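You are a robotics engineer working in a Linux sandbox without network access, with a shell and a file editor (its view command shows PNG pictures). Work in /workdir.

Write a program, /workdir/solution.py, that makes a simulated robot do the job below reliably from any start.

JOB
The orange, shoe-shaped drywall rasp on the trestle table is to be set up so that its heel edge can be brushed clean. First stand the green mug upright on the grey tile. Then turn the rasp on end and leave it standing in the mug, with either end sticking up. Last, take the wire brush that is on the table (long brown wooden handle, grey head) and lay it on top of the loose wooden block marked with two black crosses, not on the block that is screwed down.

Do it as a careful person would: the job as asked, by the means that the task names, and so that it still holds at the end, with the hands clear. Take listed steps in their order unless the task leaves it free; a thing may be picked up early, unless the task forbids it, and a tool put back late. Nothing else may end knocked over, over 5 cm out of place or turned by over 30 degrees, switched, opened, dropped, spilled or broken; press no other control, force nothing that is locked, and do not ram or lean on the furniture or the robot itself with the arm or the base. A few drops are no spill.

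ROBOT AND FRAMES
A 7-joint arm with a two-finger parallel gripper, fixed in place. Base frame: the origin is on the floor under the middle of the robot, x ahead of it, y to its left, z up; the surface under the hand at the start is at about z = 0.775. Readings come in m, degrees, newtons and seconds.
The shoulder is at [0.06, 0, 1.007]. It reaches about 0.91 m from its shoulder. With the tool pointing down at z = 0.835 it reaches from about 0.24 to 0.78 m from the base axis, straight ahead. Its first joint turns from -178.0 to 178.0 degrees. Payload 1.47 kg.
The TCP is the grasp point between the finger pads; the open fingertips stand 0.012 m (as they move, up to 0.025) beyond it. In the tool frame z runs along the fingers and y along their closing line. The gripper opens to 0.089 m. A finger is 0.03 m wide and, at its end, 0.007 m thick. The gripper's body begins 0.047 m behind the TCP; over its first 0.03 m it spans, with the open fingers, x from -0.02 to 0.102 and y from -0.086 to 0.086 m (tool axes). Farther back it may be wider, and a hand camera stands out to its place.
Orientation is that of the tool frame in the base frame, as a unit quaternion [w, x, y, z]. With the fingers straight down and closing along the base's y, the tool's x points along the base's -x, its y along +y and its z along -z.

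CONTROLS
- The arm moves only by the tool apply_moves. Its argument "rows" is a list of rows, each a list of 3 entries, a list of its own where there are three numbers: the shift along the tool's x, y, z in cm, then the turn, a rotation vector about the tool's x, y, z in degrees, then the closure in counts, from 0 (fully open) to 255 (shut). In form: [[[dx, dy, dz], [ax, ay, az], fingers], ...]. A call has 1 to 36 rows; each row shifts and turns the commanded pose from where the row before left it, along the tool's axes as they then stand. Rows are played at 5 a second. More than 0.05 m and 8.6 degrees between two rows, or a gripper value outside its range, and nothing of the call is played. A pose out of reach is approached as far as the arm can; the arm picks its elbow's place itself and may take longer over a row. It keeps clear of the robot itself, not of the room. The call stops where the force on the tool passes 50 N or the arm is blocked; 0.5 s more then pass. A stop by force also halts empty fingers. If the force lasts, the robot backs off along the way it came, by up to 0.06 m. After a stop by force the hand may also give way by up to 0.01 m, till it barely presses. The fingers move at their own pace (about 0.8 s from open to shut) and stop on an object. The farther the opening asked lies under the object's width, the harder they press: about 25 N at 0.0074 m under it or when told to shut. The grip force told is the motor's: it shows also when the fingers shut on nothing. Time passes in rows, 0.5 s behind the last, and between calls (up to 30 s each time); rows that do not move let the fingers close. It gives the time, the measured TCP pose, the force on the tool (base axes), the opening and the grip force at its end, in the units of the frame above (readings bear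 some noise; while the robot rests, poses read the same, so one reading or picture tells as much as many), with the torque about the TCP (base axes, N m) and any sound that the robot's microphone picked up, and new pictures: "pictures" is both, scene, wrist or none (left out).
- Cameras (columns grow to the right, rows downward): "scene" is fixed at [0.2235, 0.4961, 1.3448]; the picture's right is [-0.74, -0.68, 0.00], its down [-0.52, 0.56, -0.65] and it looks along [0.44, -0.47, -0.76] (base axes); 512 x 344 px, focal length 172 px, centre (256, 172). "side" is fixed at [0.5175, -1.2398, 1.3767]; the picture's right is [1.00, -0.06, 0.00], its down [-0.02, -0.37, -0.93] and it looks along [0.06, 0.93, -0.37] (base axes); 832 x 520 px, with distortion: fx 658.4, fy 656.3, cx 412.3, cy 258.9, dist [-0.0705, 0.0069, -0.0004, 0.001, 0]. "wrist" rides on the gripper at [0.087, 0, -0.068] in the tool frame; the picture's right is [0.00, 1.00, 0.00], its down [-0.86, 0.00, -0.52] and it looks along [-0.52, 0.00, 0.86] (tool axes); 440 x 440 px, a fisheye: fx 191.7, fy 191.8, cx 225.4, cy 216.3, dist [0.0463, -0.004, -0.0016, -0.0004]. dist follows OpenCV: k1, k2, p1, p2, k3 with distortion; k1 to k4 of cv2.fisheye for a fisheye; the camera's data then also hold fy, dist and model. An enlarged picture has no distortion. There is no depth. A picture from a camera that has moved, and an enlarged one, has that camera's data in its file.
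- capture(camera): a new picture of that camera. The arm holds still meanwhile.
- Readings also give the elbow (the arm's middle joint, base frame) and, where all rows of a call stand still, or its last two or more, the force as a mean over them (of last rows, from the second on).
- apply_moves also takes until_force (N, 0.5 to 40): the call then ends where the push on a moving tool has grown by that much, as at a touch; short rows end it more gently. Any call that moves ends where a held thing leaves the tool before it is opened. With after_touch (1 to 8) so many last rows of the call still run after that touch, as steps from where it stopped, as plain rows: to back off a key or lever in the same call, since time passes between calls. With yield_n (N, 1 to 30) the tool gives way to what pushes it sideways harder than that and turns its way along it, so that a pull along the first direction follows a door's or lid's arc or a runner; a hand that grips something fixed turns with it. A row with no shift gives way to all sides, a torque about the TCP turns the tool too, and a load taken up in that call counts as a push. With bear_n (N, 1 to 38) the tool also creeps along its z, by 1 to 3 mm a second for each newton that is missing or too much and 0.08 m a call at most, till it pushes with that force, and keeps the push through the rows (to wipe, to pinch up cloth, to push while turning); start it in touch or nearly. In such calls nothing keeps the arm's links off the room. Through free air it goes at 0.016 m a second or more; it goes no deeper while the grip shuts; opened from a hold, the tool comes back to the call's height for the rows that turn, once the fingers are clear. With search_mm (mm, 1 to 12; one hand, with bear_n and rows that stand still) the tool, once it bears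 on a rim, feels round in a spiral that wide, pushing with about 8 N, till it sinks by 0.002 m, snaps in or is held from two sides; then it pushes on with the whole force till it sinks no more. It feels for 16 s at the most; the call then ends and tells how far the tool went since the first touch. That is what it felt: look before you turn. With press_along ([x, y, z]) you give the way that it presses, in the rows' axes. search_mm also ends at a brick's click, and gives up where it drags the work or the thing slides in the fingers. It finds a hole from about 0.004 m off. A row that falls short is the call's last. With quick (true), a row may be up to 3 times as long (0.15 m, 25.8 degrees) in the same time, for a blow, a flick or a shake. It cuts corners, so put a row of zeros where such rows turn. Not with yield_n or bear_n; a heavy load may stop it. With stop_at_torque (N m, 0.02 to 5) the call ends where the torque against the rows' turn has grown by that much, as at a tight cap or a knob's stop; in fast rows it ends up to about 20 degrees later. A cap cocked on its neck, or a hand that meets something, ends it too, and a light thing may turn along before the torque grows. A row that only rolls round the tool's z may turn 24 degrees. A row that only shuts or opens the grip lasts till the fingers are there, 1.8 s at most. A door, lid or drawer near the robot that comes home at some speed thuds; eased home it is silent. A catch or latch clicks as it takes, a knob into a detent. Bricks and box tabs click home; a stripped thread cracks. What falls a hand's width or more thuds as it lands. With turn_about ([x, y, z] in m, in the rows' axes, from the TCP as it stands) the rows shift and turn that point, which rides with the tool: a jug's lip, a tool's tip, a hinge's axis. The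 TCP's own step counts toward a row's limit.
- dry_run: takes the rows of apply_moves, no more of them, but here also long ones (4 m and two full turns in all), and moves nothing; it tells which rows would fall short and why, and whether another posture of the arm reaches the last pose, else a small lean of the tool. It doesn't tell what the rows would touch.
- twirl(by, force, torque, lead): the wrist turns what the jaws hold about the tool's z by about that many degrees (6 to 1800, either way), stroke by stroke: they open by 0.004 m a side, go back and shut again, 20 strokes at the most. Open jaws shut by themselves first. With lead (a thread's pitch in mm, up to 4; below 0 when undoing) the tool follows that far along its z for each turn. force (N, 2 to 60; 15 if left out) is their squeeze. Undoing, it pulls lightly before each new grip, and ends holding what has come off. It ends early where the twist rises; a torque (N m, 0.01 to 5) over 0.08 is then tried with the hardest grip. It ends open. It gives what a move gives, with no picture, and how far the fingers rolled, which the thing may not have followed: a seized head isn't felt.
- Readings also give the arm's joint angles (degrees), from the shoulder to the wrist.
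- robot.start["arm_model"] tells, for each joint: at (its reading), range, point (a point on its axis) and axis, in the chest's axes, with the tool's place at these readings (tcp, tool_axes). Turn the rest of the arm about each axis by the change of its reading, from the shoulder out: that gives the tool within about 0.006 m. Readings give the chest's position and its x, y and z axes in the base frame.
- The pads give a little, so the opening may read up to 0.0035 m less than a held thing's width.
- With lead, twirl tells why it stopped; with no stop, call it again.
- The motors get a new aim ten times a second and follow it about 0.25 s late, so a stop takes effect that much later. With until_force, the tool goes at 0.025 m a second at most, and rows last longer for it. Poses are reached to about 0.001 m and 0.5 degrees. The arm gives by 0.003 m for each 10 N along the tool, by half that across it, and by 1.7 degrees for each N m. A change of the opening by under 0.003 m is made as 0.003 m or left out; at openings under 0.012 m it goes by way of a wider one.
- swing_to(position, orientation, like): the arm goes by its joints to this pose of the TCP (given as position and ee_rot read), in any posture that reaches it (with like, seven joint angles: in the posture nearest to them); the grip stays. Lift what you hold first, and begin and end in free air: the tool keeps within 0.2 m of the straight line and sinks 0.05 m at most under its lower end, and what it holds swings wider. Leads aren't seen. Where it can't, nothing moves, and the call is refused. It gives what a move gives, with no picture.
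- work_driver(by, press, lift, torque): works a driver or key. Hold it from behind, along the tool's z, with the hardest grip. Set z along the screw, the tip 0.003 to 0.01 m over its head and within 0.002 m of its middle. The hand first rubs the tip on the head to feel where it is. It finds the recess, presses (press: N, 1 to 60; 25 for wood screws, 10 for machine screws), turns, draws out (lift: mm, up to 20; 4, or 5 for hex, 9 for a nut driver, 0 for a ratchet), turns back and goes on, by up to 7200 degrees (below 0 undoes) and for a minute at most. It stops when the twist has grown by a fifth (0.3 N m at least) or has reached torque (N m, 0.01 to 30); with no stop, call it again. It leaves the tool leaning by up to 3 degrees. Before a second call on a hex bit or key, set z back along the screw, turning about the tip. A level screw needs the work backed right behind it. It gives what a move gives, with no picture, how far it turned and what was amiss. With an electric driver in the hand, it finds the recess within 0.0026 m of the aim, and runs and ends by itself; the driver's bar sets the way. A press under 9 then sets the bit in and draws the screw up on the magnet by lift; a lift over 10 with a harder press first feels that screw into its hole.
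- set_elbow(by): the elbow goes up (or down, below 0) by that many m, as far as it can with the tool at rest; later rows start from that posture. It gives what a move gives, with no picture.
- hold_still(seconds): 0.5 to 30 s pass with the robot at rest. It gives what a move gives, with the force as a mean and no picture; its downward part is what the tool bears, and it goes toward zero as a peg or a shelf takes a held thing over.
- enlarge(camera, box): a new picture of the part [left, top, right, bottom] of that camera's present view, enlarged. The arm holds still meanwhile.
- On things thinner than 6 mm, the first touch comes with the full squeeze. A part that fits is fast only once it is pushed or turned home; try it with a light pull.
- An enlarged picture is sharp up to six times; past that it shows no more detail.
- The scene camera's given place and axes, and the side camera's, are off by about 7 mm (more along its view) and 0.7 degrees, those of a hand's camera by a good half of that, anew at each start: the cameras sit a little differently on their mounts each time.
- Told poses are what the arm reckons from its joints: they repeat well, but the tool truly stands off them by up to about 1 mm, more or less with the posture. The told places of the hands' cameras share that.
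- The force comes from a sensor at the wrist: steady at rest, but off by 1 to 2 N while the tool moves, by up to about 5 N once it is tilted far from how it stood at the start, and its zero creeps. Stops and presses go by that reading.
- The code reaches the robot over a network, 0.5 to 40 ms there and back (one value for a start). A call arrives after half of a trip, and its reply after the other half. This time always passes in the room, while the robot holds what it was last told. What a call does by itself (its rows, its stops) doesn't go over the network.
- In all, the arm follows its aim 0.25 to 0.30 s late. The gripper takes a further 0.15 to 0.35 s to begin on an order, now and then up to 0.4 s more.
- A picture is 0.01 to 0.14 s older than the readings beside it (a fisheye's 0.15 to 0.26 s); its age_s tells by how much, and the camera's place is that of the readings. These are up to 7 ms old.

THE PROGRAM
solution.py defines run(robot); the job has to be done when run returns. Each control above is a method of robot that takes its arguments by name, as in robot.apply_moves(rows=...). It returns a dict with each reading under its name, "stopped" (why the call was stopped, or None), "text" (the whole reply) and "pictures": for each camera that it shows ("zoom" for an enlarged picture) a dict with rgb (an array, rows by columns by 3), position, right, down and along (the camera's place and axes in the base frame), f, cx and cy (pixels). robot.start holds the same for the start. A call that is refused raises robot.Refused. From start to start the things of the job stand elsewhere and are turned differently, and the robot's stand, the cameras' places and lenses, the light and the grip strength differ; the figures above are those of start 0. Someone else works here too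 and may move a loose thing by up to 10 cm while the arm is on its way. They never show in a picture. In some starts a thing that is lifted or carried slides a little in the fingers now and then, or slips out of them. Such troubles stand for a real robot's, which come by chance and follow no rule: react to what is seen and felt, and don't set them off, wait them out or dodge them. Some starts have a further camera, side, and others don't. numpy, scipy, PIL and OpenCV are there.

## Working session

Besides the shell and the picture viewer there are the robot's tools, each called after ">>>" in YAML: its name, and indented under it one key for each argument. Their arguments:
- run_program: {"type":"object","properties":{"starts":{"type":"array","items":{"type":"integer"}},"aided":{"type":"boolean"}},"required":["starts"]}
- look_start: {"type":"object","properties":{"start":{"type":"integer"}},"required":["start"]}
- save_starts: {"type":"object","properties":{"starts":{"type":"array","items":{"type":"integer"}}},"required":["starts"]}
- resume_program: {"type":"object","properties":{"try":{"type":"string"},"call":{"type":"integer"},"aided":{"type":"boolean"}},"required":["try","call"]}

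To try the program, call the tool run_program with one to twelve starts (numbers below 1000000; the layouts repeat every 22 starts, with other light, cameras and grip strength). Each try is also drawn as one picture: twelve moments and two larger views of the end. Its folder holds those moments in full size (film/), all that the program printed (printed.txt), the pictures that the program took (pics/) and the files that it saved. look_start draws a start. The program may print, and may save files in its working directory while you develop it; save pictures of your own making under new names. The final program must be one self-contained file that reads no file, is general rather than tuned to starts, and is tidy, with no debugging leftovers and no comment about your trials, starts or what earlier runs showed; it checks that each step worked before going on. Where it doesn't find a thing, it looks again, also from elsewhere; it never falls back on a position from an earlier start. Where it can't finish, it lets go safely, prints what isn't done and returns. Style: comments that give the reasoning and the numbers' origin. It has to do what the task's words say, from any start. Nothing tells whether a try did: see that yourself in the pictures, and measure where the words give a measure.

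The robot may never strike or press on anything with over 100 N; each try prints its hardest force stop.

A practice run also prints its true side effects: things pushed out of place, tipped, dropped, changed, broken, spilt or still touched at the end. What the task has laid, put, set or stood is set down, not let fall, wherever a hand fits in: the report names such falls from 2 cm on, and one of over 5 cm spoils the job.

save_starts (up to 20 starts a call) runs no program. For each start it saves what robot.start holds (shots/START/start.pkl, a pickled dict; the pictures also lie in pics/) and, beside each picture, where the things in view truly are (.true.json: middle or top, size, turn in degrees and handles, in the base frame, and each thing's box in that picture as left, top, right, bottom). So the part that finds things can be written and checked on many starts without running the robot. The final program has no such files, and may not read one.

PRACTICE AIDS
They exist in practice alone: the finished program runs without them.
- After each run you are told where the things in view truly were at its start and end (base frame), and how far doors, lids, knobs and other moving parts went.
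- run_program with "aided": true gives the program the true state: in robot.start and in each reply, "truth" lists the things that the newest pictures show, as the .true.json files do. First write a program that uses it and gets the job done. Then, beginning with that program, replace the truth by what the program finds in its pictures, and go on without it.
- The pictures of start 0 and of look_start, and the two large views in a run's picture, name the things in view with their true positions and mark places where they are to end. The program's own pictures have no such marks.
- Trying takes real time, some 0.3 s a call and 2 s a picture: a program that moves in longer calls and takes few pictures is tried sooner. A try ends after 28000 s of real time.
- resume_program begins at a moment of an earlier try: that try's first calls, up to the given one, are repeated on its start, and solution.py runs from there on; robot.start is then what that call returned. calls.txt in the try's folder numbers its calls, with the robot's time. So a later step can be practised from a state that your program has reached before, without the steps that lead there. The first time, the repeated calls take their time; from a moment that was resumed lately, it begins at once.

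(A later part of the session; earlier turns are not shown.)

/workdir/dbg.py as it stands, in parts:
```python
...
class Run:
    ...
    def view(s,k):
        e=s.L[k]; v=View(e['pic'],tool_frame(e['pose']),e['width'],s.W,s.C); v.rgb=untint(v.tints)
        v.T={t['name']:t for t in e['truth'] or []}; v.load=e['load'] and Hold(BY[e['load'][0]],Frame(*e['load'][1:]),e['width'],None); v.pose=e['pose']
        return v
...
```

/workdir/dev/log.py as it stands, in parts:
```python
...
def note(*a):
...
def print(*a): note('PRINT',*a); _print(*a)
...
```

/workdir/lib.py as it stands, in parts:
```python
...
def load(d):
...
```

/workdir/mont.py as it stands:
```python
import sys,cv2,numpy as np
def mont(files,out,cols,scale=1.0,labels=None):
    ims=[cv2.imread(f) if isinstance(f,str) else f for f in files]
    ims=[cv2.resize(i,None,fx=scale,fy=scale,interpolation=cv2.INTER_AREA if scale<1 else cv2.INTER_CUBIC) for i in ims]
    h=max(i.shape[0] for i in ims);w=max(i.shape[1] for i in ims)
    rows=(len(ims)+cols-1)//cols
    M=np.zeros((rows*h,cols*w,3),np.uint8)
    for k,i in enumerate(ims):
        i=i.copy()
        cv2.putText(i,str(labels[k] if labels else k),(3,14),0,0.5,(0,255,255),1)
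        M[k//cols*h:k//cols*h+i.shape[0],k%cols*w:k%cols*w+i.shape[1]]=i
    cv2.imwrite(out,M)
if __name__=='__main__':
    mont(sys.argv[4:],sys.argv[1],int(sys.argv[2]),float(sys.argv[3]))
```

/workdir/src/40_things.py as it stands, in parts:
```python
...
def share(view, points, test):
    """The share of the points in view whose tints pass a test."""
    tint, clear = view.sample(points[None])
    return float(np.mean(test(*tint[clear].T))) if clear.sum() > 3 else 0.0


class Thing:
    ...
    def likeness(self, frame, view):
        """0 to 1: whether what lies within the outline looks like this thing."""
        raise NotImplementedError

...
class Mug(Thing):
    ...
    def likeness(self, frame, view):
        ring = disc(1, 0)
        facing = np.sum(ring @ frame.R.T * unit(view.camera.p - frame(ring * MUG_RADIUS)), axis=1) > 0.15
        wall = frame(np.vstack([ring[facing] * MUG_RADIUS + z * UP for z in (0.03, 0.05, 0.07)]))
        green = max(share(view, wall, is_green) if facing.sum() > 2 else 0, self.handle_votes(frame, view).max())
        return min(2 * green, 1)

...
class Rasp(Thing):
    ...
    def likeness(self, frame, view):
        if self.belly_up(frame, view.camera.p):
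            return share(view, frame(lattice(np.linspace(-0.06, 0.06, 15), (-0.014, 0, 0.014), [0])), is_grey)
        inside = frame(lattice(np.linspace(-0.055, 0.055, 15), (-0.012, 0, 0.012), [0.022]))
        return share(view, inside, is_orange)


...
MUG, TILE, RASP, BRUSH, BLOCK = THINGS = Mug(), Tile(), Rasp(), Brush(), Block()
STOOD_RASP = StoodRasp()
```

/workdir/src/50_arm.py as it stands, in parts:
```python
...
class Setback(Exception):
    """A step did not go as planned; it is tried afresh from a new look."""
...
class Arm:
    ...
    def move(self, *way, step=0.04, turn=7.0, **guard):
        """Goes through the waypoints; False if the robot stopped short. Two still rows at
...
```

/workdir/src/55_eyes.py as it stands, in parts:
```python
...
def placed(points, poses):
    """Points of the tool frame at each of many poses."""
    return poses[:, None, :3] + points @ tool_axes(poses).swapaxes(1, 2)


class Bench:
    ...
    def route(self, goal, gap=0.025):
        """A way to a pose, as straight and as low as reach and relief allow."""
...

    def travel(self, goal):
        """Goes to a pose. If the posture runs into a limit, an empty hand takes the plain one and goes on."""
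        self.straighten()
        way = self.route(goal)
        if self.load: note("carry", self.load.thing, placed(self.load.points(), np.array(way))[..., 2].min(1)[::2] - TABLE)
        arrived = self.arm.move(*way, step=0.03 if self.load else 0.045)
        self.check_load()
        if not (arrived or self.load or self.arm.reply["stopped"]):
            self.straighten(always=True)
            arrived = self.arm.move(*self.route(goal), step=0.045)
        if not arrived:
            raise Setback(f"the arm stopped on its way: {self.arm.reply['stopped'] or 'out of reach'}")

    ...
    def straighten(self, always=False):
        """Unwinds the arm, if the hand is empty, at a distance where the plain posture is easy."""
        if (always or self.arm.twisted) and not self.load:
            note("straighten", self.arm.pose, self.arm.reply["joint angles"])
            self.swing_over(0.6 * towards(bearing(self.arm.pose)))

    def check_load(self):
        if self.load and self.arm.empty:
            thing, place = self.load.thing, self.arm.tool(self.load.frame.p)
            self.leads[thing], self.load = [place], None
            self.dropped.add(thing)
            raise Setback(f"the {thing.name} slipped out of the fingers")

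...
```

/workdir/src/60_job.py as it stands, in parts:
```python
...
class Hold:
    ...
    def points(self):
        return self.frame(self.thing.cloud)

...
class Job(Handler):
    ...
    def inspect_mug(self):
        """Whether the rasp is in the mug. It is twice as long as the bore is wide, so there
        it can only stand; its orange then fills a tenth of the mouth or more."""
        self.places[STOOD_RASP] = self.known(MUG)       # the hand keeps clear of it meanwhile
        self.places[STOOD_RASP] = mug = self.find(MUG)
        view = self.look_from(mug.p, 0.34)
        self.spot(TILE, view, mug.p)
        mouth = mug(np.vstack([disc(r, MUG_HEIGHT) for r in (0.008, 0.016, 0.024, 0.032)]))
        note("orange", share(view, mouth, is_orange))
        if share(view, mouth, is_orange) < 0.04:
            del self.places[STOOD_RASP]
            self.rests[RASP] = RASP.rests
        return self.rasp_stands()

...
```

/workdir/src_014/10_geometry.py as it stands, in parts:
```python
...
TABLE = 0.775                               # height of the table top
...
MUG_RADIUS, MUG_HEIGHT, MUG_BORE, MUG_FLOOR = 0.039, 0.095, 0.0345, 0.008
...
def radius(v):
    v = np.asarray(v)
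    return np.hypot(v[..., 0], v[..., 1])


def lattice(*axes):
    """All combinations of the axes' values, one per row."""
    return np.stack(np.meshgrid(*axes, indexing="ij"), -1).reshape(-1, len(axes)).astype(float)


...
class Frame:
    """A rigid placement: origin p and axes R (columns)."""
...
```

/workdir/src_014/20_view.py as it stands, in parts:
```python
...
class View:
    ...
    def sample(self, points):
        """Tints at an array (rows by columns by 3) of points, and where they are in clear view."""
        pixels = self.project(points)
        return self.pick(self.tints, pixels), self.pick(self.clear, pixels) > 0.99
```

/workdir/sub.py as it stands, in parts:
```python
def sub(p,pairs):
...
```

```bash
cd /workdir; cat src/27_calibration.py src/30_stereo.py; cat dev/log.py; cat build.py
```

```text
# -------------------------------------------------------------- calibration

def local_contrast(shade):
    """Log brightness against its surroundings, as bytes: the same whatever the exposure."""
    return np.clip(128 + 130 * (shade - cv2.GaussianBlur(shade, (0, 0), 12)), 0, 255).astype(np.uint8)


def shared_corners(first, second):
    """Sight lines (camera axes) to corners that two views share, followed in
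    the pictures as laid flat on the table."""
    grid, z = Grid.around((first.told.p + second.told.p) / 2, 0.4, 0.002), TABLE + 0.02
    (a, seen_a), (b, seen_b) = first.sample(grid.points(z)), second.sample(grid.points(z))
    a, b = local_contrast(a[..., 0]), local_contrast(b[..., 0])
    seen = cv2.erode((seen_a & seen_b).astype(np.uint8), np.ones((15, 15)))
    start = cv2.goodFeaturesToTrack(a, 400, 0.03, 6, mask=seen, blockSize=5)
    if start is None:
        return np.zeros((0, 3)), np.zeros((0, 3))
    end, found, _ = cv2.calcOpticalFlowPyrLK(a, b, start, None, winSize=(13, 13), maxLevel=3)
    back, _, _ = cv2.calcOpticalFlowPyrLK(b, a, end, None, winSize=(13, 13), maxLevel=3)
    good = (found[:, 0] > 0) & (np.linalg.norm(back - start, axis=2)[:, 0] < 0.3)
    good &= np.linalg.norm(end - start, axis=2)[:, 0] * grid.cell < 0.025
    return [unit(view.told.inverse()(np.c_[grid.origin + pixels[good, 0, ::-1] * grid.cell, np.full(good.sum(), z)]))
            for view, pixels in ((first, start), (second, end))]


def seen_tcp(views):
    """Where the camera sees the TCP (its own axes), from the open fingertips.
    In the mean of many pictures they stand dark against a plain blur."""
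    mean = copy.copy(views[0])
    mean.camera, mean.clear = mean.told, np.ones_like(mean.clear)
    mean.tints = np.exp(np.mean([view.tints for view in views], axis=0))
    mean.tints /= np.median(mean.tints[..., 0])
    # The tips' outlines as this camera shows them, measured with its place known.
    tips = [(lattice((-0.012, 0.0167), side * np.array(ys), (back, 0.0095)), np.array([-0.7, 0, 0]))
            for side in (-1, 1) for ys, back in (((0.0439, 0.0513), -0.002), ((0.0439, 0.0440), -0.020))]
    axes = np.linalg.svd((mean.tool.p - mean.told.p)[None])[2]
    frame, _ = fit_outline(tips, mean.tool, [mean], np.c_[axes * 0.012, np.zeros((3, 3))], 5)
    return mean.told.inverse()(frame.p)


def camera_correction(views):
    """How the hand camera truly sits against its told place, as a Frame.

    The fingertips fix its place. The rest follows from the two sight lines to
    each corner, which only meet for the right correction."""
    pairs = [(a, b, *shared_corners(a, b)) for a, b in itertools.combinations(views, 2)
             if np.linalg.norm(a.told.p - b.told.p) < 0.3]
    seen, true = seen_tcp(views), views[0].told.inverse()(views[0].tool.p)
    spread = np.repeat([0.004, 0.007], 3)       # the told 4 mm and 0.4 degrees

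    def misses(twist):
        correction, gaps = Frame([0, 0, 0]).nudged(twist), [np.zeros(0)]
        for first, second, a, b in pairs:
            one, two = first.told * correction, second.told * correction
            gaps.append(unit(np.cross(a @ one.R.T, b @ two.R.T)) @ (two.p - one.p))
        # Sight lines miss by about 0.5 mm; wider misses are false matches and count less.
        gaps = np.concatenate(gaps) / 0.0005
        return np.r_[np.sign(gaps) * np.sqrt(np.log1p(gaps ** 2)), twist / spread, (correction(seen) - true) / 0.0001]

    return Frame([0, 0, 0]).nudged(least_squares(misses, np.zeros(6), x_scale=spread).x)


# --------------------------------------------------------------- height map

def sight_heights(view, others, grid, levels):
    """For the sight line from a view to each cell of the table, the height at which it meets something.

    Level by level the other views are compared with this one. The better
    matches count most, as a taller neighbour may hide the point from some."""
    def look(tint):
        slopes = [cv2.Sobel(tint[..., 0], -1, *axis, scale=0.125) for axis in ((1, 0), (0, 1))]
        return np.dstack([tint * np.float32([1, 4, 4]), 6 * slopes[0], 6 * slopes[1]])

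    ground, eye = grid.points(TABLE), view.camera.p.astype(np.float32)
    tint, seen = view.sample(ground)
    own = look(tint)
    costs = np.empty(grid.shape + (len(levels),), np.float32)
    for n, level in enumerate(levels):
        points = ground + (eye - ground) * np.float32(level / (eye[2] - TABLE))
        gaps = []
        for other in others:
            tint, clear = other.sample(points)
            gap = cv2.blur(np.minimum(np.abs(look(tint) - own).sum(-1), 1.5), (3, 3))
            gaps.append(np.where(cv2.erode(np.uint8(clear), np.ones((5, 5))), gap, np.float32(9)))
        best, second = np.sort(gaps, axis=0)[:2]
        costs[..., n] = np.where(best < 9, 0.6 * best + 0.4 * np.where(second < 9, second, best + 0.05), 0.6)
        if level == 0:
            seen &= best < 9
    costs *= seen[..., None]
    # Plain surfaces match at any height: a slight cost on height settles them on the table.
    costs += np.float32(0.02 * (levels != 0) + 0.1 * levels.clip(0))
    return levels[smoothed(costs).argmin(-1)], seen


def smoothed(costs, step=0.15, jump=1.0):
    """Semi-global matching: adds along four directions the cost of changing level."""
    total = np.zeros_like(costs)
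    for swap in (False, True):
        for sense in (1, -1):
            lines = (costs.swapaxes(0, 1) if swap else costs)[::sense]
            sums = (total.swapaxes(0, 1) if swap else total)[::sense]
            run = np.zeros_like(lines[0])
            for line, into in zip(lines, sums):
                run -= run.min(-1, keepdims=True)
                best = np.minimum(run, jump)
                best[:, 1:] = np.minimum(best[:, 1:], run[:, :-1] + step)
                best[:, :-1] = np.minimum(best[:, :-1], run[:, 1:] + step)
                run = line + best
                into += run
    return total


class Relief:
    """Heights above the table, as far as they have been measured."""

    LEVELS = np.arange(0, 0.17, 0.004)
    # Past the table's edge the views meet things down to the floor: these go in even steps of parallax.
    DEPTHS = 0.31 - 1 / np.linspace(1 / (0.31 + TABLE), 1 / 0.32, 20)

    def __init__(self):
        self.grid = Grid((-0.6, -1.3), (1.3, 1.3), 0.0025)
        self.heights = np.zeros(self.grid.shape, np.float32)
        self.ranges = np.full(self.grid.shape, np.inf)  # how far off the middle of its views each cell lay
        self.bare = np.zeros(self.grid.shape, bool)     # where the table top itself shows

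    @property
    def known(self):
        return np.isfinite(self.ranges)

    def measure(self, views, place):
        """Takes in the surroundings of a place from views a few centimetres apart.
        A point is solid where two views meet something, and more than see through it."""
        patch = Grid.around(self.grid.place(self.grid.index(place), 0), 0.24, self.grid.cell)
        met, passed = np.zeros((2,) + patch.shape + self.LEVELS.shape, np.int8)
        for view in views:
            eye = view.camera.p.astype(np.float32)
            ground = Grid.around((eye + place) / 2, 0.32, 0.0028)
            heights, seen = sight_heights(view, [v for v in views if v is not view], ground,
                                          np.r_[self.DEPTHS, self.LEVELS])
            heights = np.pad(np.where(seen, heights, np.nan)[1:-1, 1:-1], 1, constant_values=np.nan)
            for n, level in enumerate(self.LEVELS):
                stretch = (eye[2] - TABLE) / (eye[2] - TABLE - level)
                above = level - heights[ground.index(eye + (patch.points(TABLE + level) - eye) * stretch)]
                met[..., n] += np.abs(above) < 0.005
                passed[..., n] += above > 0.005
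        solid = (met >= 2) & (met > passed)
        # The top layer of a solid lies one level over its surface.
        heights = cv2.medianBlur(np.float32(np.max(solid * (self.LEVELS - 0.004).clip(0), axis=-1)), 3)
        # Close by, a cell with no surface lies hidden behind a taller one, which is in the map.
        ranges = radius(patch.points(0) - place)
        better = solid.any(-1) | (passed[..., 0] >= 2) | (ranges < 0.17)
        better &= ranges < np.maximum(self.ranges[self.grid.index(patch.points(0))], 0.12)
        cells = self.grid.index(patch.points(0)[better])
        self.heights[cells], self.ranges[cells] = heights[better], ranges[better]
        wooden = sum(clear & is_table(*np.moveaxis(tint, -1, 0))
                     for tint, clear in (view.sample(patch.points(TABLE)) for view in views))
        bare = ndimage.binary_opening((met[..., 0] >= 3) & (wooden >= 3), iterations=2)
        self.bare[self.grid.index(patch.points(0)[bare])] = True

    def past_edge(self, points):
        """How far points lie beyond the edge of the table, which is convex."""
        sides = ConvexHull(np.argwhere(self.bare) * self.grid.cell + self.grid.origin).equations
        return np.max(points[..., :2] @ sides[:, :2].T + sides[:, 2], axis=-1)

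    def draw(self, heights, corners, height, margin=0):
        """Sets the cells under a convex part, and a margin (cells) round it."""
        ring = cv2.convexHull(np.int32(self.grid.index(corners)).T[:, ::-1].copy())
        cv2.fillConvexPoly(heights, ring, float(height))
        if margin:
            cv2.polylines(heights, [ring], True, float(height), 2 * margin + 1)

    def forget(self, solids):
        """Takes a known thing out: stereo makes it look up to 7 mm wider."""
        for corners in solids:
            self.draw(self.heights, corners, 0, 3)

    def with_solids(self, solids, unknown):
        heights = np.where(self.known, self.heights, np.float32(unknown))
        for corners in solids:
            layer = np.zeros_like(heights)
            self.draw(layer, corners, corners[:, 2].max() - TABLE)
            heights = np.maximum(heights, layer)
        return heights


class Room:
    """Distance from points near a place to what stands on the table (below 0 inside it), up to 24 mm."""

    STEP = 0.004

    def __init__(self, relief, solids, place):
        self.grid = Grid.around(place, 0.33, relief.grid.cell)
        heights = relief.with_solids(solids, 0)[relief.grid.index(self.grid.points(0))]
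        layers = []
        for level in np.arange(0, 0.2, self.STEP):
            solid = np.uint8(heights > max(level, 0.006))       # lower heights are noise
            away, within = (cv2.distanceTransform(mask, cv2.DIST_L2, 5) for mask in (1 - solid, solid))
            layers.append(np.clip((away - within) * self.grid.cell, -0.024, 0.024))
        flat = np.dstack(layers)
        self.distance = flat.copy()
        for n in range(1, 6):
            slant = np.hypot(flat[..., :-n].clip(0), np.float32(n * self.STEP))
            self.distance[..., n:] = np.minimum(self.distance[..., n:], slant)

    def __call__(self, points):
        level = np.clip(np.rint((points[..., 2] - TABLE) / self.STEP).astype(int), 0, self.distance.shape[2] - 1)
        return self.distance[(*self.grid.index(points), level)]
# ---- development logging (not part of the final program)
import pickle, time, traceback
LOG=[]; VIEWS=[]; TRUTH={}; CTX={}
NAMES={'mug':'mug','tile':'floor tile','rasp':'drywall rasp','brush':'wire brush','marked block':'marked block'}
def fmt(x):
    if isinstance(x,Thing): return x.name
    if isinstance(x,Hold): return x.thing.name+fmt(x.frame)
    if isinstance(x,Frame): return f"F({np.round(x.p*1000,1).tolist()} rv{np.round(Rotation.from_matrix(x.R).as_rotvec(degrees=True),1).tolist()})"
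    if isinstance(x,np.ndarray): return str(np.round(x,4).tolist())
    if isinstance(x,dict): return str({k:v for k,v in x.items() if k in('stopped','wrist_force','torque','width','finger_force','joint angles','would fall short','sound','t')})
    if isinstance(x,(float,np.floating)): return f"{x:.4f}"
    return str(x)
def note(*a):
    s=' '.join(fmt(x) for x in a)
    if a[0]=='dry' and not a[1].get('would fall short'): s='dry ok '+a[1]['text'][:80]
    elif a[0]=='dry': s='dry '+a[1]['text'][:300]
    if a[0]=='spot' and a[2] is not None and NAMES[a[1].name] in TRUTH:
        t=TRUTH[NAMES[a[1].name]]; c=np.array(t['centre'])-(0.017*towards(t['yaw']) if a[1] is MUG else 0)
        s+=f" ERR {np.round((a[2].p-c)[:2]*1000,1).tolist()} {wrap(a[2].yaw-t['yaw'],max(a[1].period,360*(a[1] is MUG))):.1f} tilt {t['tilt']}"
    if a[0]=='hold' and NAMES[a[1].thing.name] in TRUTH:
        t=TRUTH[NAMES[a[1].thing.name]]; F=CTX['job'].arm.tool*a[1].frame
        s+=f" believed {fmt(F)} TRUE {t['centre']} yaw {t['yaw']} tilt {t['tilt']}"
    LOG.append(f"[c{CTX.get('n',0)} v{len(VIEWS)-1}] "+s)
class Spy:
    def __init__(s,r): s.r=r; s.start=r.start; s.Refused=r.Refused
    def __getattr__(s,k):
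        def f(**kw):
            o=getattr(s.r,k)(**kw); CTX['n']=CTX.get('n',0)+1
            if k=='capture':
                TRUTH.clear(); TRUTH.update({t['name']:t for t in o.get('truth') or []}); j=CTX['job']
                VIEWS.append(dict(tag='',pic=o['pictures']['wrist'],truth=o.get('truth'),pose=j.arm.pose.copy(),width=j.arm.opening,load=j.load and (j.load.thing.name,j.load.frame.p,j.load.frame.R),call=CTX['n']))
            elif k=='apply_moves' and (o['stopped'] or 'sound' in o['text'].lower() or 'hear' in o['text'].lower()): note('STOP',o['text'][:400].replace('\n',' | '))
            j=CTX['job']
            if o.get('elbow') and o['elbow'][2]<1.02: note('LOWELBOW',o['elbow'],o['joint angles'],o['position'])
            if j.load and o.get('truth') and 'ee_rot' in o:
                t=[t for t in o['truth'] if t['name']==NAMES[j.load.thing.name]]
                w,x,y,z=o['ee_rot']; T=Frame(o['position'],Rotation.from_quat([x,y,z,w]).as_matrix()); F=T*j.load.frame; th=j.load.thing
                if t:
                    t=t[0]; c=F([0.017*(th is MUG),0,t['size'][2]/2])
                    note('inhand',k,f"t={o['t']:.1f} d(tool)={np.round((np.array(t['centre'])-c)@T.R*1000).tolist()} tilt {t['tilt']} vs {np.degrees(np.arccos(np.clip(F.R[2,2],-1,1))):.0f} foot {t['foot_top_z'][0]:.3f} w {o['width']} F {o['wrist_force']} T {o['torque']}")
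            return o
        return f
_run=run; _init=Bench.__init__; _print=print
def _i(self,r): CTX['job']=self; _init(self,r)
Bench.__init__=_i
def print(*a): note('PRINT',*a); _print(*a)
def run(robot):
    try: _run(Spy(robot))
    except Exception: s=traceback.format_exc(); LOG.append(s); _print(s[-600:])
    finally:
        j=CTX['job']; C=j.correction
        open('notes.txt','w').write('\n'.join(LOG)+'\n')
        pickle.dump(VIEWS,open('log.pkl','wb')); np.savez_compressed('relief.npz',h=j.relief.heights,k=j.relief.known,Cp=C.p if C else np.zeros(3),CR=C.R if C else np.eye(3))
import glob,sys,re
s=''.join(open(f).read() for f in sorted(glob.glob('src/*.py')))
if len(sys.argv)==1:
    s=''.join(l for l in s.splitlines(True) if not re.match(r'\s*(if .*: )?note\(',l))
    assert 'note(' not in s
for extra in sys.argv[1:]: s+='\n\n'+open(extra).read()
open('solution.py','w').write(s); compile(s,'solution.py','exec'); print(len(s.splitlines()),'lines')
```

```bash
cd /workdir; python3 dbg.py 024_start73:75,76,96,113,118; grep -E "^\[c2(0[5-9]|1[0-9]) " runs/024_start73/notes.txt | cut -c1-260
```

```text
[c205 v73] inhand apply_moves t=314.0 d(tool)=[-1.0, 0.0, -1.0] tilt 0 vs 0 foot 0.809 w 0.0388 F [0.0, 0.0, -1.5] T [-0.03, 0.02, -0.03]
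[c205 v73] choose [0.4005, 0.5557, 0.9132, 150.0, -59.837, 0.0] 0.0218
[c206 v73] dry ok every row is in reach
[c206 v73] carry rasp [0.0343, 0.0398, 0.0548, 0.0939, 0.1338, 0.1333, 0.1328, 0.1323, 0.1317, 0.1311, 0.1305, 0.1298, 0.1292, 0.1291, 0.1298, 0.1304, 0.129]
[c207 v73] inhand apply_moves t=321.8 d(tool)=[-1.0, 1.0, -1.0] tilt 90 vs 90 foot 0.906 w 0.0388 F [0.0, 0.2, -1.0] T [0.05, 0.03, -0.06]
[c208 v74] refit 1.0000 [0.1, -0.4, -2.4]
[c208 v74] hold raspF([24.8, 0.4, 58.8] rv[-173.3, -0.0, -48.6]) believed F([435.7, 536.4, 974.6] rv[-111.6, 30.2, 109.4]) TRUE [0.415, 0.549, 0.976] yaw -151.0 tilt 90
[c208 v74] spot mug F([415.8, 543.8, 784.0] rv[-0.0, -0.0, -125.3]) 1.0000 ERR [1.1, -0.4] 3.7 tilt 0
[c209 v74] inhand apply_moves t=327.3 d(tool)=[-1.0, -0.0, -2.0] tilt 89 vs 90 foot 0.801 w 0.0388 F [0.1, 0.3, -0.8] T [0.05, 0.07, -0.08]
[c210 v74] STOP t: 329.4 | position: [0.3999, 0.5563, 0.9112] | ee_rot: [0.473, 0.226, 0.842, -0.128] | wrist_force: [0.1, 0.4, 0.5] | torque: [0.02, 0.01, -0.05] | width: 0.0388 | finger_force: 20.8 | joint angles: [90.1, 55.6, -25.5, 62.0, -36.2, 82.9, -67.3
[c210 v74] inhand apply_moves t=329.4 d(tool)=[-1.0, 0.0, -1.0] tilt 89 vs 90 foot 0.791 w 0.0388 F [0.1, 0.4, 0.5] T [0.02, 0.01, -0.05]
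[c210 v74] touch True [-0.0005, 0.001, -0.0026, -0.1056, -0.0346, 0.1006] {'stopped': "stopped in row 8: the force on the tool changed by as much as was asked; the commanded pose now lies on the row's line, as far along as the tool got", 't': 329.4, 'wrist_for
[c215 v75] spot mug F([412.8, 550.8, 784.0] rv[-0.0, -0.0, -125.3]) 0.5811 ERR [-1.9, 6.6] 3.7 tilt 0
[c215 v75] spot mug F([418.8, 545.8, 784.0] rv[-0.0, -0.0, -130.3]) 0.6467 outline ERR [4.1, 1.6] -1.3 tilt 0
[c217 v76] spot tile F([415.7, 546.8, 775.0] rv[0.0, 0.0, 1.0]) 0.4306 ERR [0.7, 1.8] 0.0 tilt 0
[c217 v76] spot tile F([415.7, 546.8, 775.0] rv[0.0, 0.0, 1.0]) 1.0000 outline ERR [0.7, 1.8] 0.0 tilt 0
[c217 v76] orange 0.0417
[c219 v77] spot marked block F([942.8, -26.0, 775.0] rv[0.0, 0.0, 169.7]) 0.8973 ERR [1.8, 5.0] -1.3 tilt 0
```

View /workdir/v/a.png

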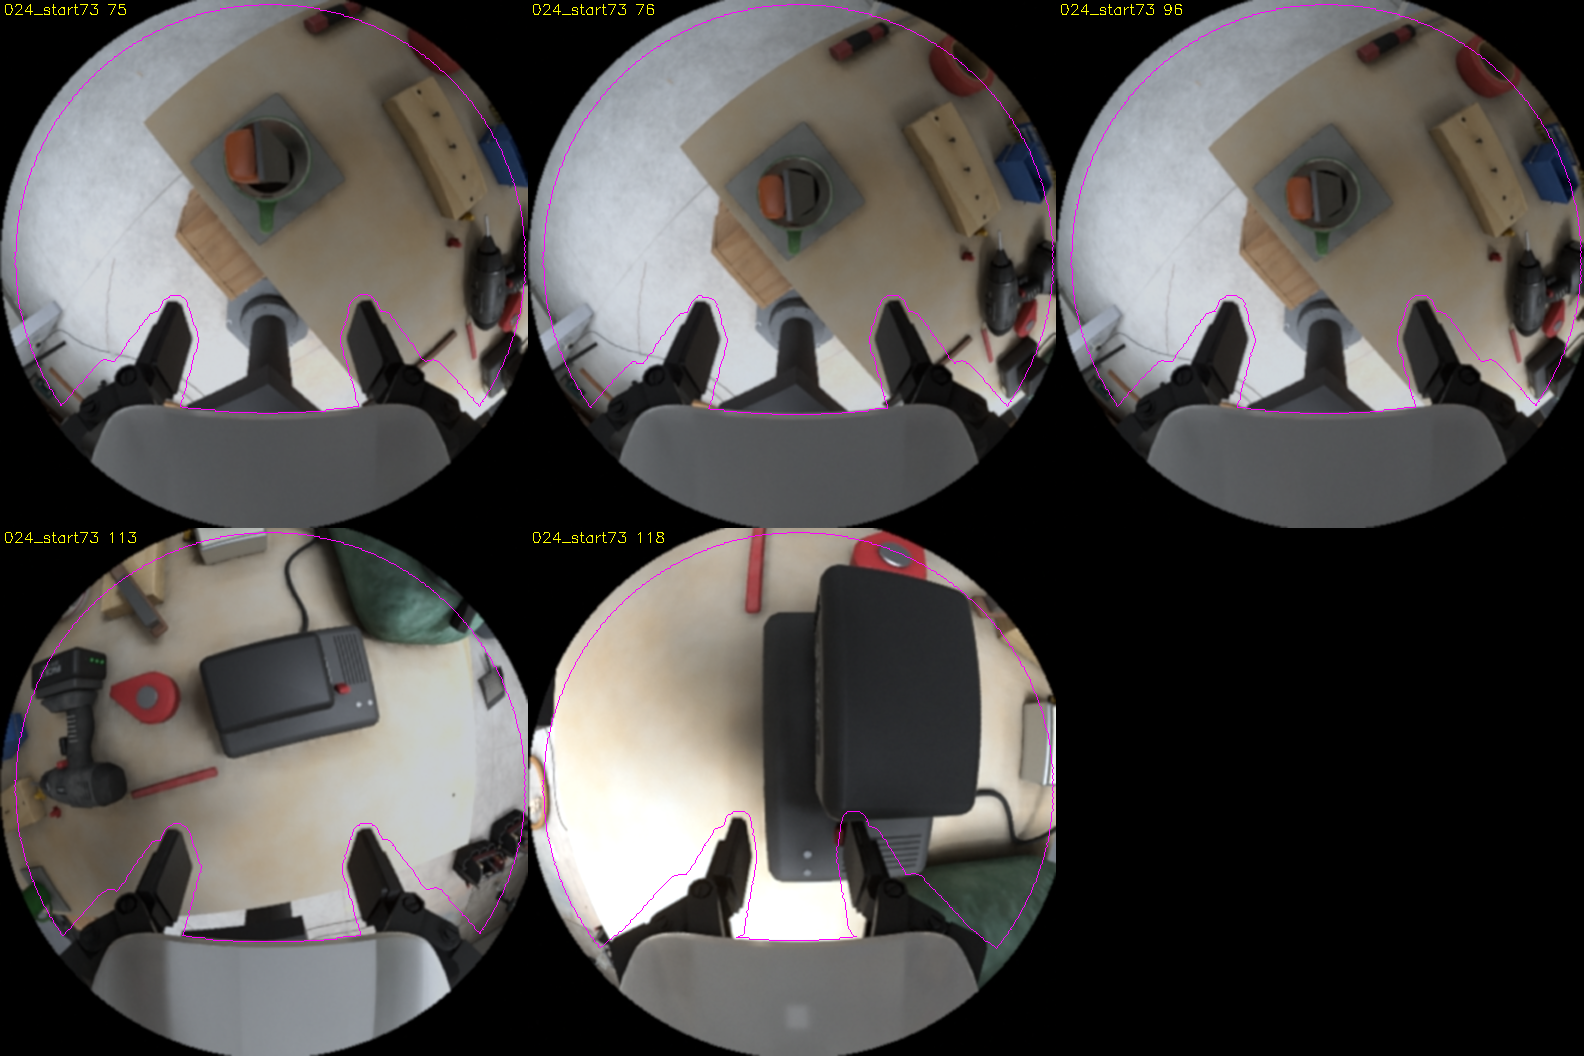

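```bash
cd /workdir; cat > t_orange.py <<'EOF'
from dbg import *
import re
rows=[];ims=[];lab=[]
for d in sorted(glob.glob('runs/0[12]*_start*')):
    if not os.path.exists(d+'/notes.txt') or not os.path.exists(d+'/log.pkl'): continue
    L=open(d+'/notes.txt').read().splitlines()
    if not any(' orange ' in l for l in L): continue
    try: R=Run(d)
    except Exception as e: continue
    mug=None
    for l in L:
        m=re.match(r'\[c\d+ v(\d+)\] spot mug F\(\[(.*?)\]',l)
        if m: mug=np.array(eval(m.group(2)))/1000
        m=re.match(r'\[c\d+ v(\d+)\] orange ([\d.]+)',l)
        if m and mug is not None:
            k=int(m.group(1)); v=R.view(k)
            t=v.T.get('drywall rasp'); inm=bool(t and t['centre'][2]>0.84)
            pts=lattice(*[np.arange(-0.04,0.0401,0.002)]*2,[MUG_HEIGHT]); 
            out=[]
            for r in (0.033,0.037):
                p=pts[radius(pts)<r]+mug
                out+= [share(v,p,is_orange), share(v,p,lambda l,r,b:(r>0.25)&(b<-0.2))]
            rows.append((d[5:],k,inm,float(m.group(2)),*np.round(out,3)))
rows.sort(key=lambda r:(r[2],r[-2]))
neg=[r for r in rows if not r[2]]; pos=[r for r in rows if r[2]]
print(len(neg),len(pos))
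for r in neg[-6:]+pos[:12]: print(*r)
EOF
python3 t_orange.py
```

```text
18 103
022_start64 40 False 0.0 0.0 0.0 0.0 0.0
022_start70 41 False 0.0 0.0 0.0 0.0 0.0
024_start73 41 False 0.0 0.0 0.0 0.0 0.0
024_start73 50 False 0.0 0.0 0.0 0.0 0.0
024_start73 59 False 0.0 0.0 0.0 0.0 0.0
024_start87 52 False 0.0 0.0 0.0 0.0 0.0
024_start73 76 True 0.0417 0.053 0.184 0.083 0.198
024_start73 96 True 0.0312 0.057 0.179 0.085 0.192
014_start28 97 True 0.0938 0.136 0.189 0.149 0.198
013_start16 53 True 0.1458 0.143 0.213 0.159 0.218
014_start28 68 True 0.1146 0.146 0.2 0.159 0.206
013_start16 77 True 0.1458 0.149 0.218 0.164 0.222
013_start22 45 True 0.1458 0.196 0.209 0.202 0.217
024_start87 62 True 0.1562 0.197 0.211 0.202 0.218
024_start87 82 True 0.1562 0.197 0.21 0.202 0.217
013_start21 75 True 0.1875 0.208 0.226 0.207 0.224
013_start21 51 True 0.1875 0.209 0.222 0.208 0.22
013_start19 85 True 0.1771 0.211 0.226 0.213 0.227
```

```bash
cd /workdir; cat > t_o2.py <<'EOF'
from dbg import *
for r,k,mug in (('024_start73',76,[0.4188,0.5458,0.784]),):
    v=Run(r).view(k)
    pts=lattice(*[np.arange(-0.04,0.0401,0.002)]*2,[MUG_HEIGHT]); p=pts[radius(pts)<0.037]+mug
    t,c=v.sample(p[None]); t=t[c]; t=t[t[:,1]>0.2]
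    print(np.percentile(t,[10,25,50,75,90],axis=0).round(2))
EOF
python3 t_o2.py; sed -i 's/(r>0.25)&(b<-0.2)/(r>0.3)\&(b<-0.2)/' t_orange.py; python3 t_orange.py; grep -E "spot rasp" runs/022_start*/notes.txt | grep -E "tilt 1[5-8]" | cut -c1-170
```

```text
[[ 4.04  0.35 -0.41]
 [ 4.2   0.46 -0.33]
 [ 4.34  0.51 -0.28]
 [ 4.42  0.55 -0.23]
 [ 4.52  0.59 -0.18]]
18 103
022_start64 40 False 0.0 0.0 0.0 0.0 0.0
022_start70 41 False 0.0 0.0 0.0 0.0 0.0
024_start73 41 False 0.0 0.0 0.0 0.0 0.0
024_start73 50 False 0.0 0.0 0.0 0.0 0.0
024_start73 59 False 0.0 0.0 0.0 0.0 0.0
024_start87 52 False 0.0 0.0 0.0 0.0 0.0
024_start73 76 True 0.0417 0.053 0.184 0.083 0.197
024_start73 96 True 0.0312 0.057 0.179 0.085 0.192
014_start28 97 True 0.0938 0.136 0.188 0.149 0.197
013_start16 53 True 0.1458 0.143 0.213 0.159 0.218
014_start28 68 True 0.1146 0.146 0.2 0.159 0.206
013_start16 77 True 0.1458 0.149 0.216 0.164 0.22
013_start22 45 True 0.1458 0.196 0.207 0.202 0.215
024_start87 62 True 0.1562 0.197 0.211 0.202 0.218
024_start87 82 True 0.1562 0.197 0.209 0.202 0.214
013_start21 75 True 0.1875 0.208 0.226 0.207 0.224
013_start21 51 True 0.1875 0.209 0.222 0.208 0.22
013_start19 85 True 0.1771 0.211 0.225 0.213 0.226
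runs/022_start52/notes.txt:[c118 v39] spot rasp F([465.6, 123.2, 820.9] rv[113.1, 125.7, -13.9]) 0.9310 ERR [0.6, 4.2] -2.0 tilt 175
runs/022_start52/notes.txt:[c126 v43] spot rasp F([466.9, 114.5, 820.9] rv[-130.1, 109.8, 16.0]) propped ERR [1.9, -4.5] 1.7 tilt 175
runs/022_start52/notes.txt:[c130 v44] spot rasp F([465.2, 111.9, 820.9] rv[-128.7, 111.3, 15.8]) 0.8636 ERR [0.2, -7.1] 0.3 tilt 175
runs/022_start52/notes.txt:[c132 v45] spot rasp F([465.9, 108.5, 820.9] rv[-127.3, 112.7, 15.6]) 0.6169 ERR [0.9, -10.5] -1.1 tilt 175
runs/022_start52/notes.txt:[c132 v45] spot rasp F([465.9, 108.5, 820.9] rv[-127.3, 112.7, 15.6]) 0.6169 outline ERR [0.9, -10.5] -1.1 tilt 175
runs/022_start70/notes.txt:[c124 v42] spot rasp F([415.2, -224.8, 820.9] rv[153.8, 78.4, -18.9]) 1.0000 ERR [5.2, 5.2] 0.0 tilt 166
runs/022_start70/notes.txt:[c132 v46] spot rasp F([415.2, -224.8, 820.9] rv[153.8, 78.4, -18.9]) propped ERR [5.2, 5.2] 0.0 tilt 166
runs/022_start70/notes.txt:[c136 v47] spot rasp F([414.5, -223.5, 820.9] rv[153.8, 78.4, -18.9]) 1.0000 ERR [4.5, 6.5] 0.0 tilt 166
runs/022_start70/notes.txt:[c138 v48] spot rasp F([414.5, -223.2, 820.9] rv[153.8, 78.4, -18.9]) 1.0000 ERR [4.5, 6.8] 0.0 tilt 166
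```

```bash
cd /workdir; cat > t_belly.py <<'EOF'
from dbg import *
import re
for r in ('022_start52','022_start70','024_start73'):
    R=Run(r)
    for l in open(R.d+'/notes.txt'):
        m=re.match(r'\[c\d+ v(\d+)\] spot rasp F\((\[.*?\]) rv(\[.*?\])\) (\S+)',l)
        if m and '820.9' in m.group(2):
            k=int(m.group(1)); v=R.view(k); F=Frame(np.array(eval(m.group(2)))/1000,Rotation.from_rotvec(eval(m.group(3)),degrees=True).as_matrix())
            if k>140: break
            ins=F(lattice(np.linspace(-0.06,0.06,15),(-0.014,0,0.014),[0]))
            t,c=v.sample(ins[None]); li=np.median(t[c][:,0]) if c.any() else np.nan
            out=[]
            for s in (-1,1):
                ring=F(lattice(np.linspace(-0.06,0.06,15),(s*0.028,s*0.034),[0]))
                t,c=v.sample(ring[None]); out.append(np.round(np.median(t[c],axis=0)-[li,0,0],2) if c.any() else None)
                out.append(round(share(v,ring,is_grey),2))
            print(r,k,m.group(4),round(li,2),*out)
EOF
python3 t_belly.py
```

```text
022_start52 39 0.9310 3.92 [ 0.86  0.1  -0.13] 0.07 [ 0.24  0.14 -0.19] 0.0
022_start52 43 propped 3.82 [-0.02  0.16 -0.21] 0.0 [ 0.88  0.11 -0.14] 0.0
022_start52 44 0.8636 3.87 [ 0.04  0.16 -0.21] 0.0 [ 1.1   0.12 -0.14] 0.0
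022_start52 45 0.6169 3.87 [ 0.13  0.14 -0.21] 0.0 [ 1.05  0.12 -0.14] 0.0
022_start52 45 0.6169 3.87 [ 0.13  0.14 -0.21] 0.0 [ 1.05  0.12 -0.14] 0.0
022_start70 42 1.0000 3.71 [ 1.07  0.09 -0.11] 0.27 [ 0.94  0.11 -0.14] 0.03
022_start70 46 propped 3.7 [ 1.15  0.09 -0.11] 0.3 [ 0.85  0.1  -0.13] 0.1
022_start70 47 1.0000 3.62 [ 1.11  0.1  -0.12] 0.03 [ 0.87  0.11 -0.14] 0.0
022_start70 48 1.0000 3.62 [ 1.05  0.11 -0.12] 0.0 [ 0.75  0.11 -0.14] 0.0
024_start73 113 0.8571 4.37 [ 0.89  0.05 -0.08] 0.83 [ 0.01 -0.04  0.06] 1.0
024_start73 117 propped 4.45 [ 0.69  0.06 -0.11] 0.53 [-0.22 -0.03  0.05] 0.87
024_start73 118 0.5364 3.76 [ 1.14  0.08 -0.12] 0.16 [-0.1  -0.01  0.03] 1.0
024_start73 118 0.5430 3.76 [ 1.14  0.08 -0.12] 0.16 [-0.09 -0.01  0.03] 1.0
024_start73 119 0.6184 3.97 [ 1.22  0.05 -0.09] 0.83 [ 0.09 -0.04  0.05] 1.0
024_start73 119 0.5529 4.52 [ 0.63  0.06 -0.11] 0.53 [-0.29 -0.03  0.05] 0.87
024_start73 123 propped 4.2 [-0.31 -0.03  0.04] 1.0 [ 0.86  0.04 -0.08] 0.83
024_start73 124 0.5115 4.53 [ 0.7   0.06 -0.11] 0.57 [-0.28 -0.03  0.05] 0.87
024_start73 124 0.4327 4.27 [-0.29 -0.03  0.05] 1.0 [ 0.7   0.05 -0.09] 0.79
024_start73 125 0.5581 4.54 [ 0.59  0.06 -0.11] 0.53 [-0.43 -0.02  0.04] 0.83
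024_start73 125 0.5116 4.34 [-0.45 -0.03  0.04] 1.0 [ 0.77  0.04 -0.08] 0.83
024_start73 126 0.7714 4.49 [-0.65  0.01 -0.03] 0.93 [ 0.67  0.05 -0.08] 0.8
024_start73 130 propped 4.46 [ 0.71  0.06 -0.11] 0.53 [-0.19 -0.03  0.05] 0.87
024_start73 131 0.6184 3.94 [ 1.23  0.04 -0.09] 0.83 [ 0.08 -0.04  0.05] 1.0
024_start73 131 0.5882 4.48 [ 0.65  0.06 -0.11] 0.53 [-0.28 -0.03  0.05] 0.87
024_start73 135 propped 4.22 [-0.32 -0.03  0.04] 1.0 [ 0.84  0.04 -0.08] 0.87
024_start73 136 0.6190 4.12 [ 0.13  0.04 -0.03] 0.91 [ 1.27  0.05 -0.11] 0.8
024_start73 136 0.4352 4.12 [-0.19 -0.03  0.05] 1.0 [ 0.49  0.05 -0.08] 0.74
024_start73 137 0.5814 4.62 [ 0.59  0.06 -0.11] 0.57 [-0.47 -0.02  0.04] 0.83
024_start73 137 0.5116 4.41 [-0.44 -0.03  0.04] 1.0 [ 0.75  0.04 -0.08] 0.83
024_start73 138 0.7857 4.54 [-0.65  0.01 -0.02] 0.93 [ 0.66  0.05 -0.08] 0.77
```

```bash
cd /workdir; cp -r src src_024; cat > p.py <<'EOF'
from sub import sub
sub('src/40_things.py',[('''            return share(view, frame(lattice(np.linspace(-0.06, 0.06, 15), (-0.014, 0, 0.014), [0])), is_grey)
''','''            # Unlike a stretch of some larger dark thing, the sole has table to both sides of it.
            sole, *sides = (frame(lattice(np.linspace(-0.06, 0.06, 15), ys, [0]))
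                            for ys in ((-0.014, 0, 0.014), (-0.028, -0.034), (0.028, 0.034)))
            return share(view, sole, is_grey) * min(1, *(3 * share(view, side, is_table) for side in sides))
''')])
sub('src/60_job.py',[('''        """Whether the rasp is in the mug. It is twice as long as the bore is wide, so there
        it can only stand; its orange then fills a tenth of the mouth or more."""''',
'''        """Whether the rasp is in the mug. It is twice as long as the bore is wide, so there it can only
        stand. Its orange end then covers about a fifth of the mouth; an empty mug has no red in it."""'''),
(('        mouth = mug(np.vstack([disc','            del self.places[STOOD_RASP]'),
'''        square = lattice(*[np.linspace(-0.036, 0.036, 37)] * 2, [MUG_HEIGHT])
        note("orange", share(view, mug(square[radius(square) < 0.037]), lambda _, red, blue: red > 0.3))
        if share(view, mug(square[radius(square) < 0.037]), lambda _, red, blue: red > 0.3) < 0.06:
''')])
sub('src/55_eyes.py',[(('    def travel(self, goal):','        if not arrived:\n            raise Setback(f"the arm stopped'),
'''    def follow(self, goal):
        """Goes along the route; False if the arm stopped short. The last leg leads straight
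        down: if it is long enough to use up the route's gap, it ends at a touch."""
        way, step = self.route(goal), 0.03 if self.load else 0.045
        if self.load: note("carry", self.load.thing, placed(self.load.points(), np.array(way))[..., 2].min(1)[::2] - TABLE)
        if way[-2][2] - goal[2] < 0.02:
            return self.arm.move(*way, step=step)
        note("felt leg", way[-2][2] - goal[2])
        return self.arm.move(*way[:-1], step=step) and self.arm.move(goal, step=0.005, until_force=5)

    def travel(self, goal):
        """Goes to a pose. If the posture runs into a limit, an empty hand takes the plain one and goes on."""
        self.straighten()
        arrived = self.follow(goal)
        self.check_load()
        if not (arrived or self.load or self.arm.reply["stopped"]):
            self.straighten(always=True)
            arrived = self.follow(goal)
''')])
EOF
cat sub.py; python3 p.py; diff -r src_024 src
```

```text
def sub(p,pairs):
    s=open(p).read()
    for a,b in pairs:
        if isinstance(a,tuple):
            i=s.index(a[0]); j=s.index(a[1],i) if a[1] else len(s); s=s[:i]+b+s[j:]
        else:
            assert s.count(a)==1,(p,a,s.count(a)); s=s.replace(a,b)
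    open(p,'w').write(s)
diff -r src_024/40_things.py src/40_things.py
182c182,185
<             return share(view, frame(lattice(np.linspace(-0.06, 0.06, 15), (-0.014, 0, 0.014), [0])), is_grey)
---
>             # Unlike a stretch of some larger dark thing, the sole has table to both sides of it.
>             sole, *sides = (frame(lattice(np.linspace(-0.06, 0.06, 15), ys, [0]))
>                             for ys in ((-0.014, 0, 0.014), (-0.028, -0.034), (0.028, 0.034)))
>             return share(view, sole, is_grey) * min(1, *(3 * share(view, side, is_table) for side in sides))
diff -r src_024/55_eyes.py src/55_eyes.py
66a67,76
>     def follow(self, goal):
>         """Goes along the route; False if the arm stopped short. The last leg leads straight
>         down: if it is long enough to use up the route's gap, it ends at a touch."""
>         way, step = self.route(goal), 0.03 if self.load else 0.045
>         if self.load: note("carry", self.load.thing, placed(self.load.points(), np.array(way))[..., 2].min(1)[::2] - TABLE)
>         if way[-2][2] - goal[2] < 0.02:
>             return self.arm.move(*way, step=step)
>         note("felt leg", way[-2][2] - goal[2])
>         return self.arm.move(*way[:-1], step=step) and self.arm.move(goal, step=0.005, until_force=5)
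> 
70,72c80
<         way = self.route(goal)
<         if self.load: note("carry", self.load.thing, placed(self.load.points(), np.array(way))[..., 2].min(1)[::2] - TABLE)
<         arrived = self.arm.move(*way, step=0.03 if self.load else 0.045)
---
>         arrived = self.follow(goal)
76c84
<             arrived = self.arm.move(*self.route(goal), step=0.045)
---
>             arrived = self.follow(goal)
diff -r src_024/60_job.py src/60_job.py
336,337c336,337
<         """Whether the rasp is in the mug. It is twice as long as the bore is wide, so there
<         it can only stand; its orange then fills a tenth of the mouth or more."""
---
>         """Whether the rasp is in the mug. It is twice as long as the bore is wide, so there it can only
>         stand. Its orange end then covers about a fifth of the mouth; an empty mug has no red in it."""
342,344c342,344
<         mouth = mug(np.vstack([disc(r, MUG_HEIGHT) for r in (0.008, 0.016, 0.024, 0.032)]))
<         note("orange", share(view, mouth, is_orange))
<         if share(view, mouth, is_orange) < 0.04:
---
>         square = lattice(*[np.linspace(-0.036, 0.036, 37)] * 2, [MUG_HEIGHT])
>         note("orange", share(view, mug(square[radius(square) < 0.037]), lambda _, red, blue: red > 0.3))
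>         if share(view, mug(square[radius(square) < 0.037]), lambda _, red, blue: red > 0.3) < 0.06:
```

```bash
cd /workdir; cat > p.py <<'EOF'
from sub import sub
sub('src/40_things.py',[('''            return share(view, sole, is_grey) * min(1, *(3 * share(view, side, is_table) for side in sides))
''','''            warm = min(share(view, side, lambda _, red, blue: red - blue > 0.06) for side in sides)
            return share(view, sole, is_grey) * min(2 * warm, 1)
''')])
sub('src/55_eyes.py',[('''        return self.arm.move(*way[:-1], step=step) and self.arm.move(goal, step=0.005, until_force=5)
''','''        self.arm.move(*way[:-1], step=step)
        return not self.arm.reply["stopped"] and self.arm.move(goal, step=0.005, until_force=5)
''')])
EOF
python3 p.py; cat > t_belly.py <<'EOF'
from dbg import *
import re
for r in ('022_start52','022_start70','024_start73'):
    R=Run(r); o=[]
    for l in open(R.d+'/notes.txt'):
        m=re.match(r'\[c\d+ v(\d+)\] spot rasp F\((\[.*?\]) rv(\[.*?\])\) (\S+)',l)
        if m and '820.9' in m.group(2):
            k=int(m.group(1)); v=R.view(k); F=Frame(np.array(eval(m.group(2)))/1000,Rotation.from_rotvec(eval(m.group(3)),degrees=True).as_matrix())
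            o.append(round(RASP.likeness(F,v),2))
    print(r,o)
EOF
python3 t_belly.py; python3 build.py dev/log.py
```

```text
022_start52 [1.0, 1.0, 1.0, 1.0, 1.0]
022_start70 [1.0, 1.0, 1.0, 1.0]
024_start73 [0.0, 0.27, 0.0, 0.0, 0.0, 0.27, 0.0, 0.27, 0.0, 0.33, 0.0, 0.67, 0.27, 0.0, 0.27, 0.0, 1.0, 0.0, 0.33, 0.0, 0.6, 0.0, 0.13, 0.0, 0.0, 0.0, 0.53, 0.0, 0.0, 0.0, 0.8, 0.27, 0.46, 0.46, 0.0, 0.27, 0.5, 0.33, 0.53, 0.53, 0.0, 0.27, 0.0, 0.0, 0.0, 0.6, 0.27, 0.85, 0.35]
1626 lines
```

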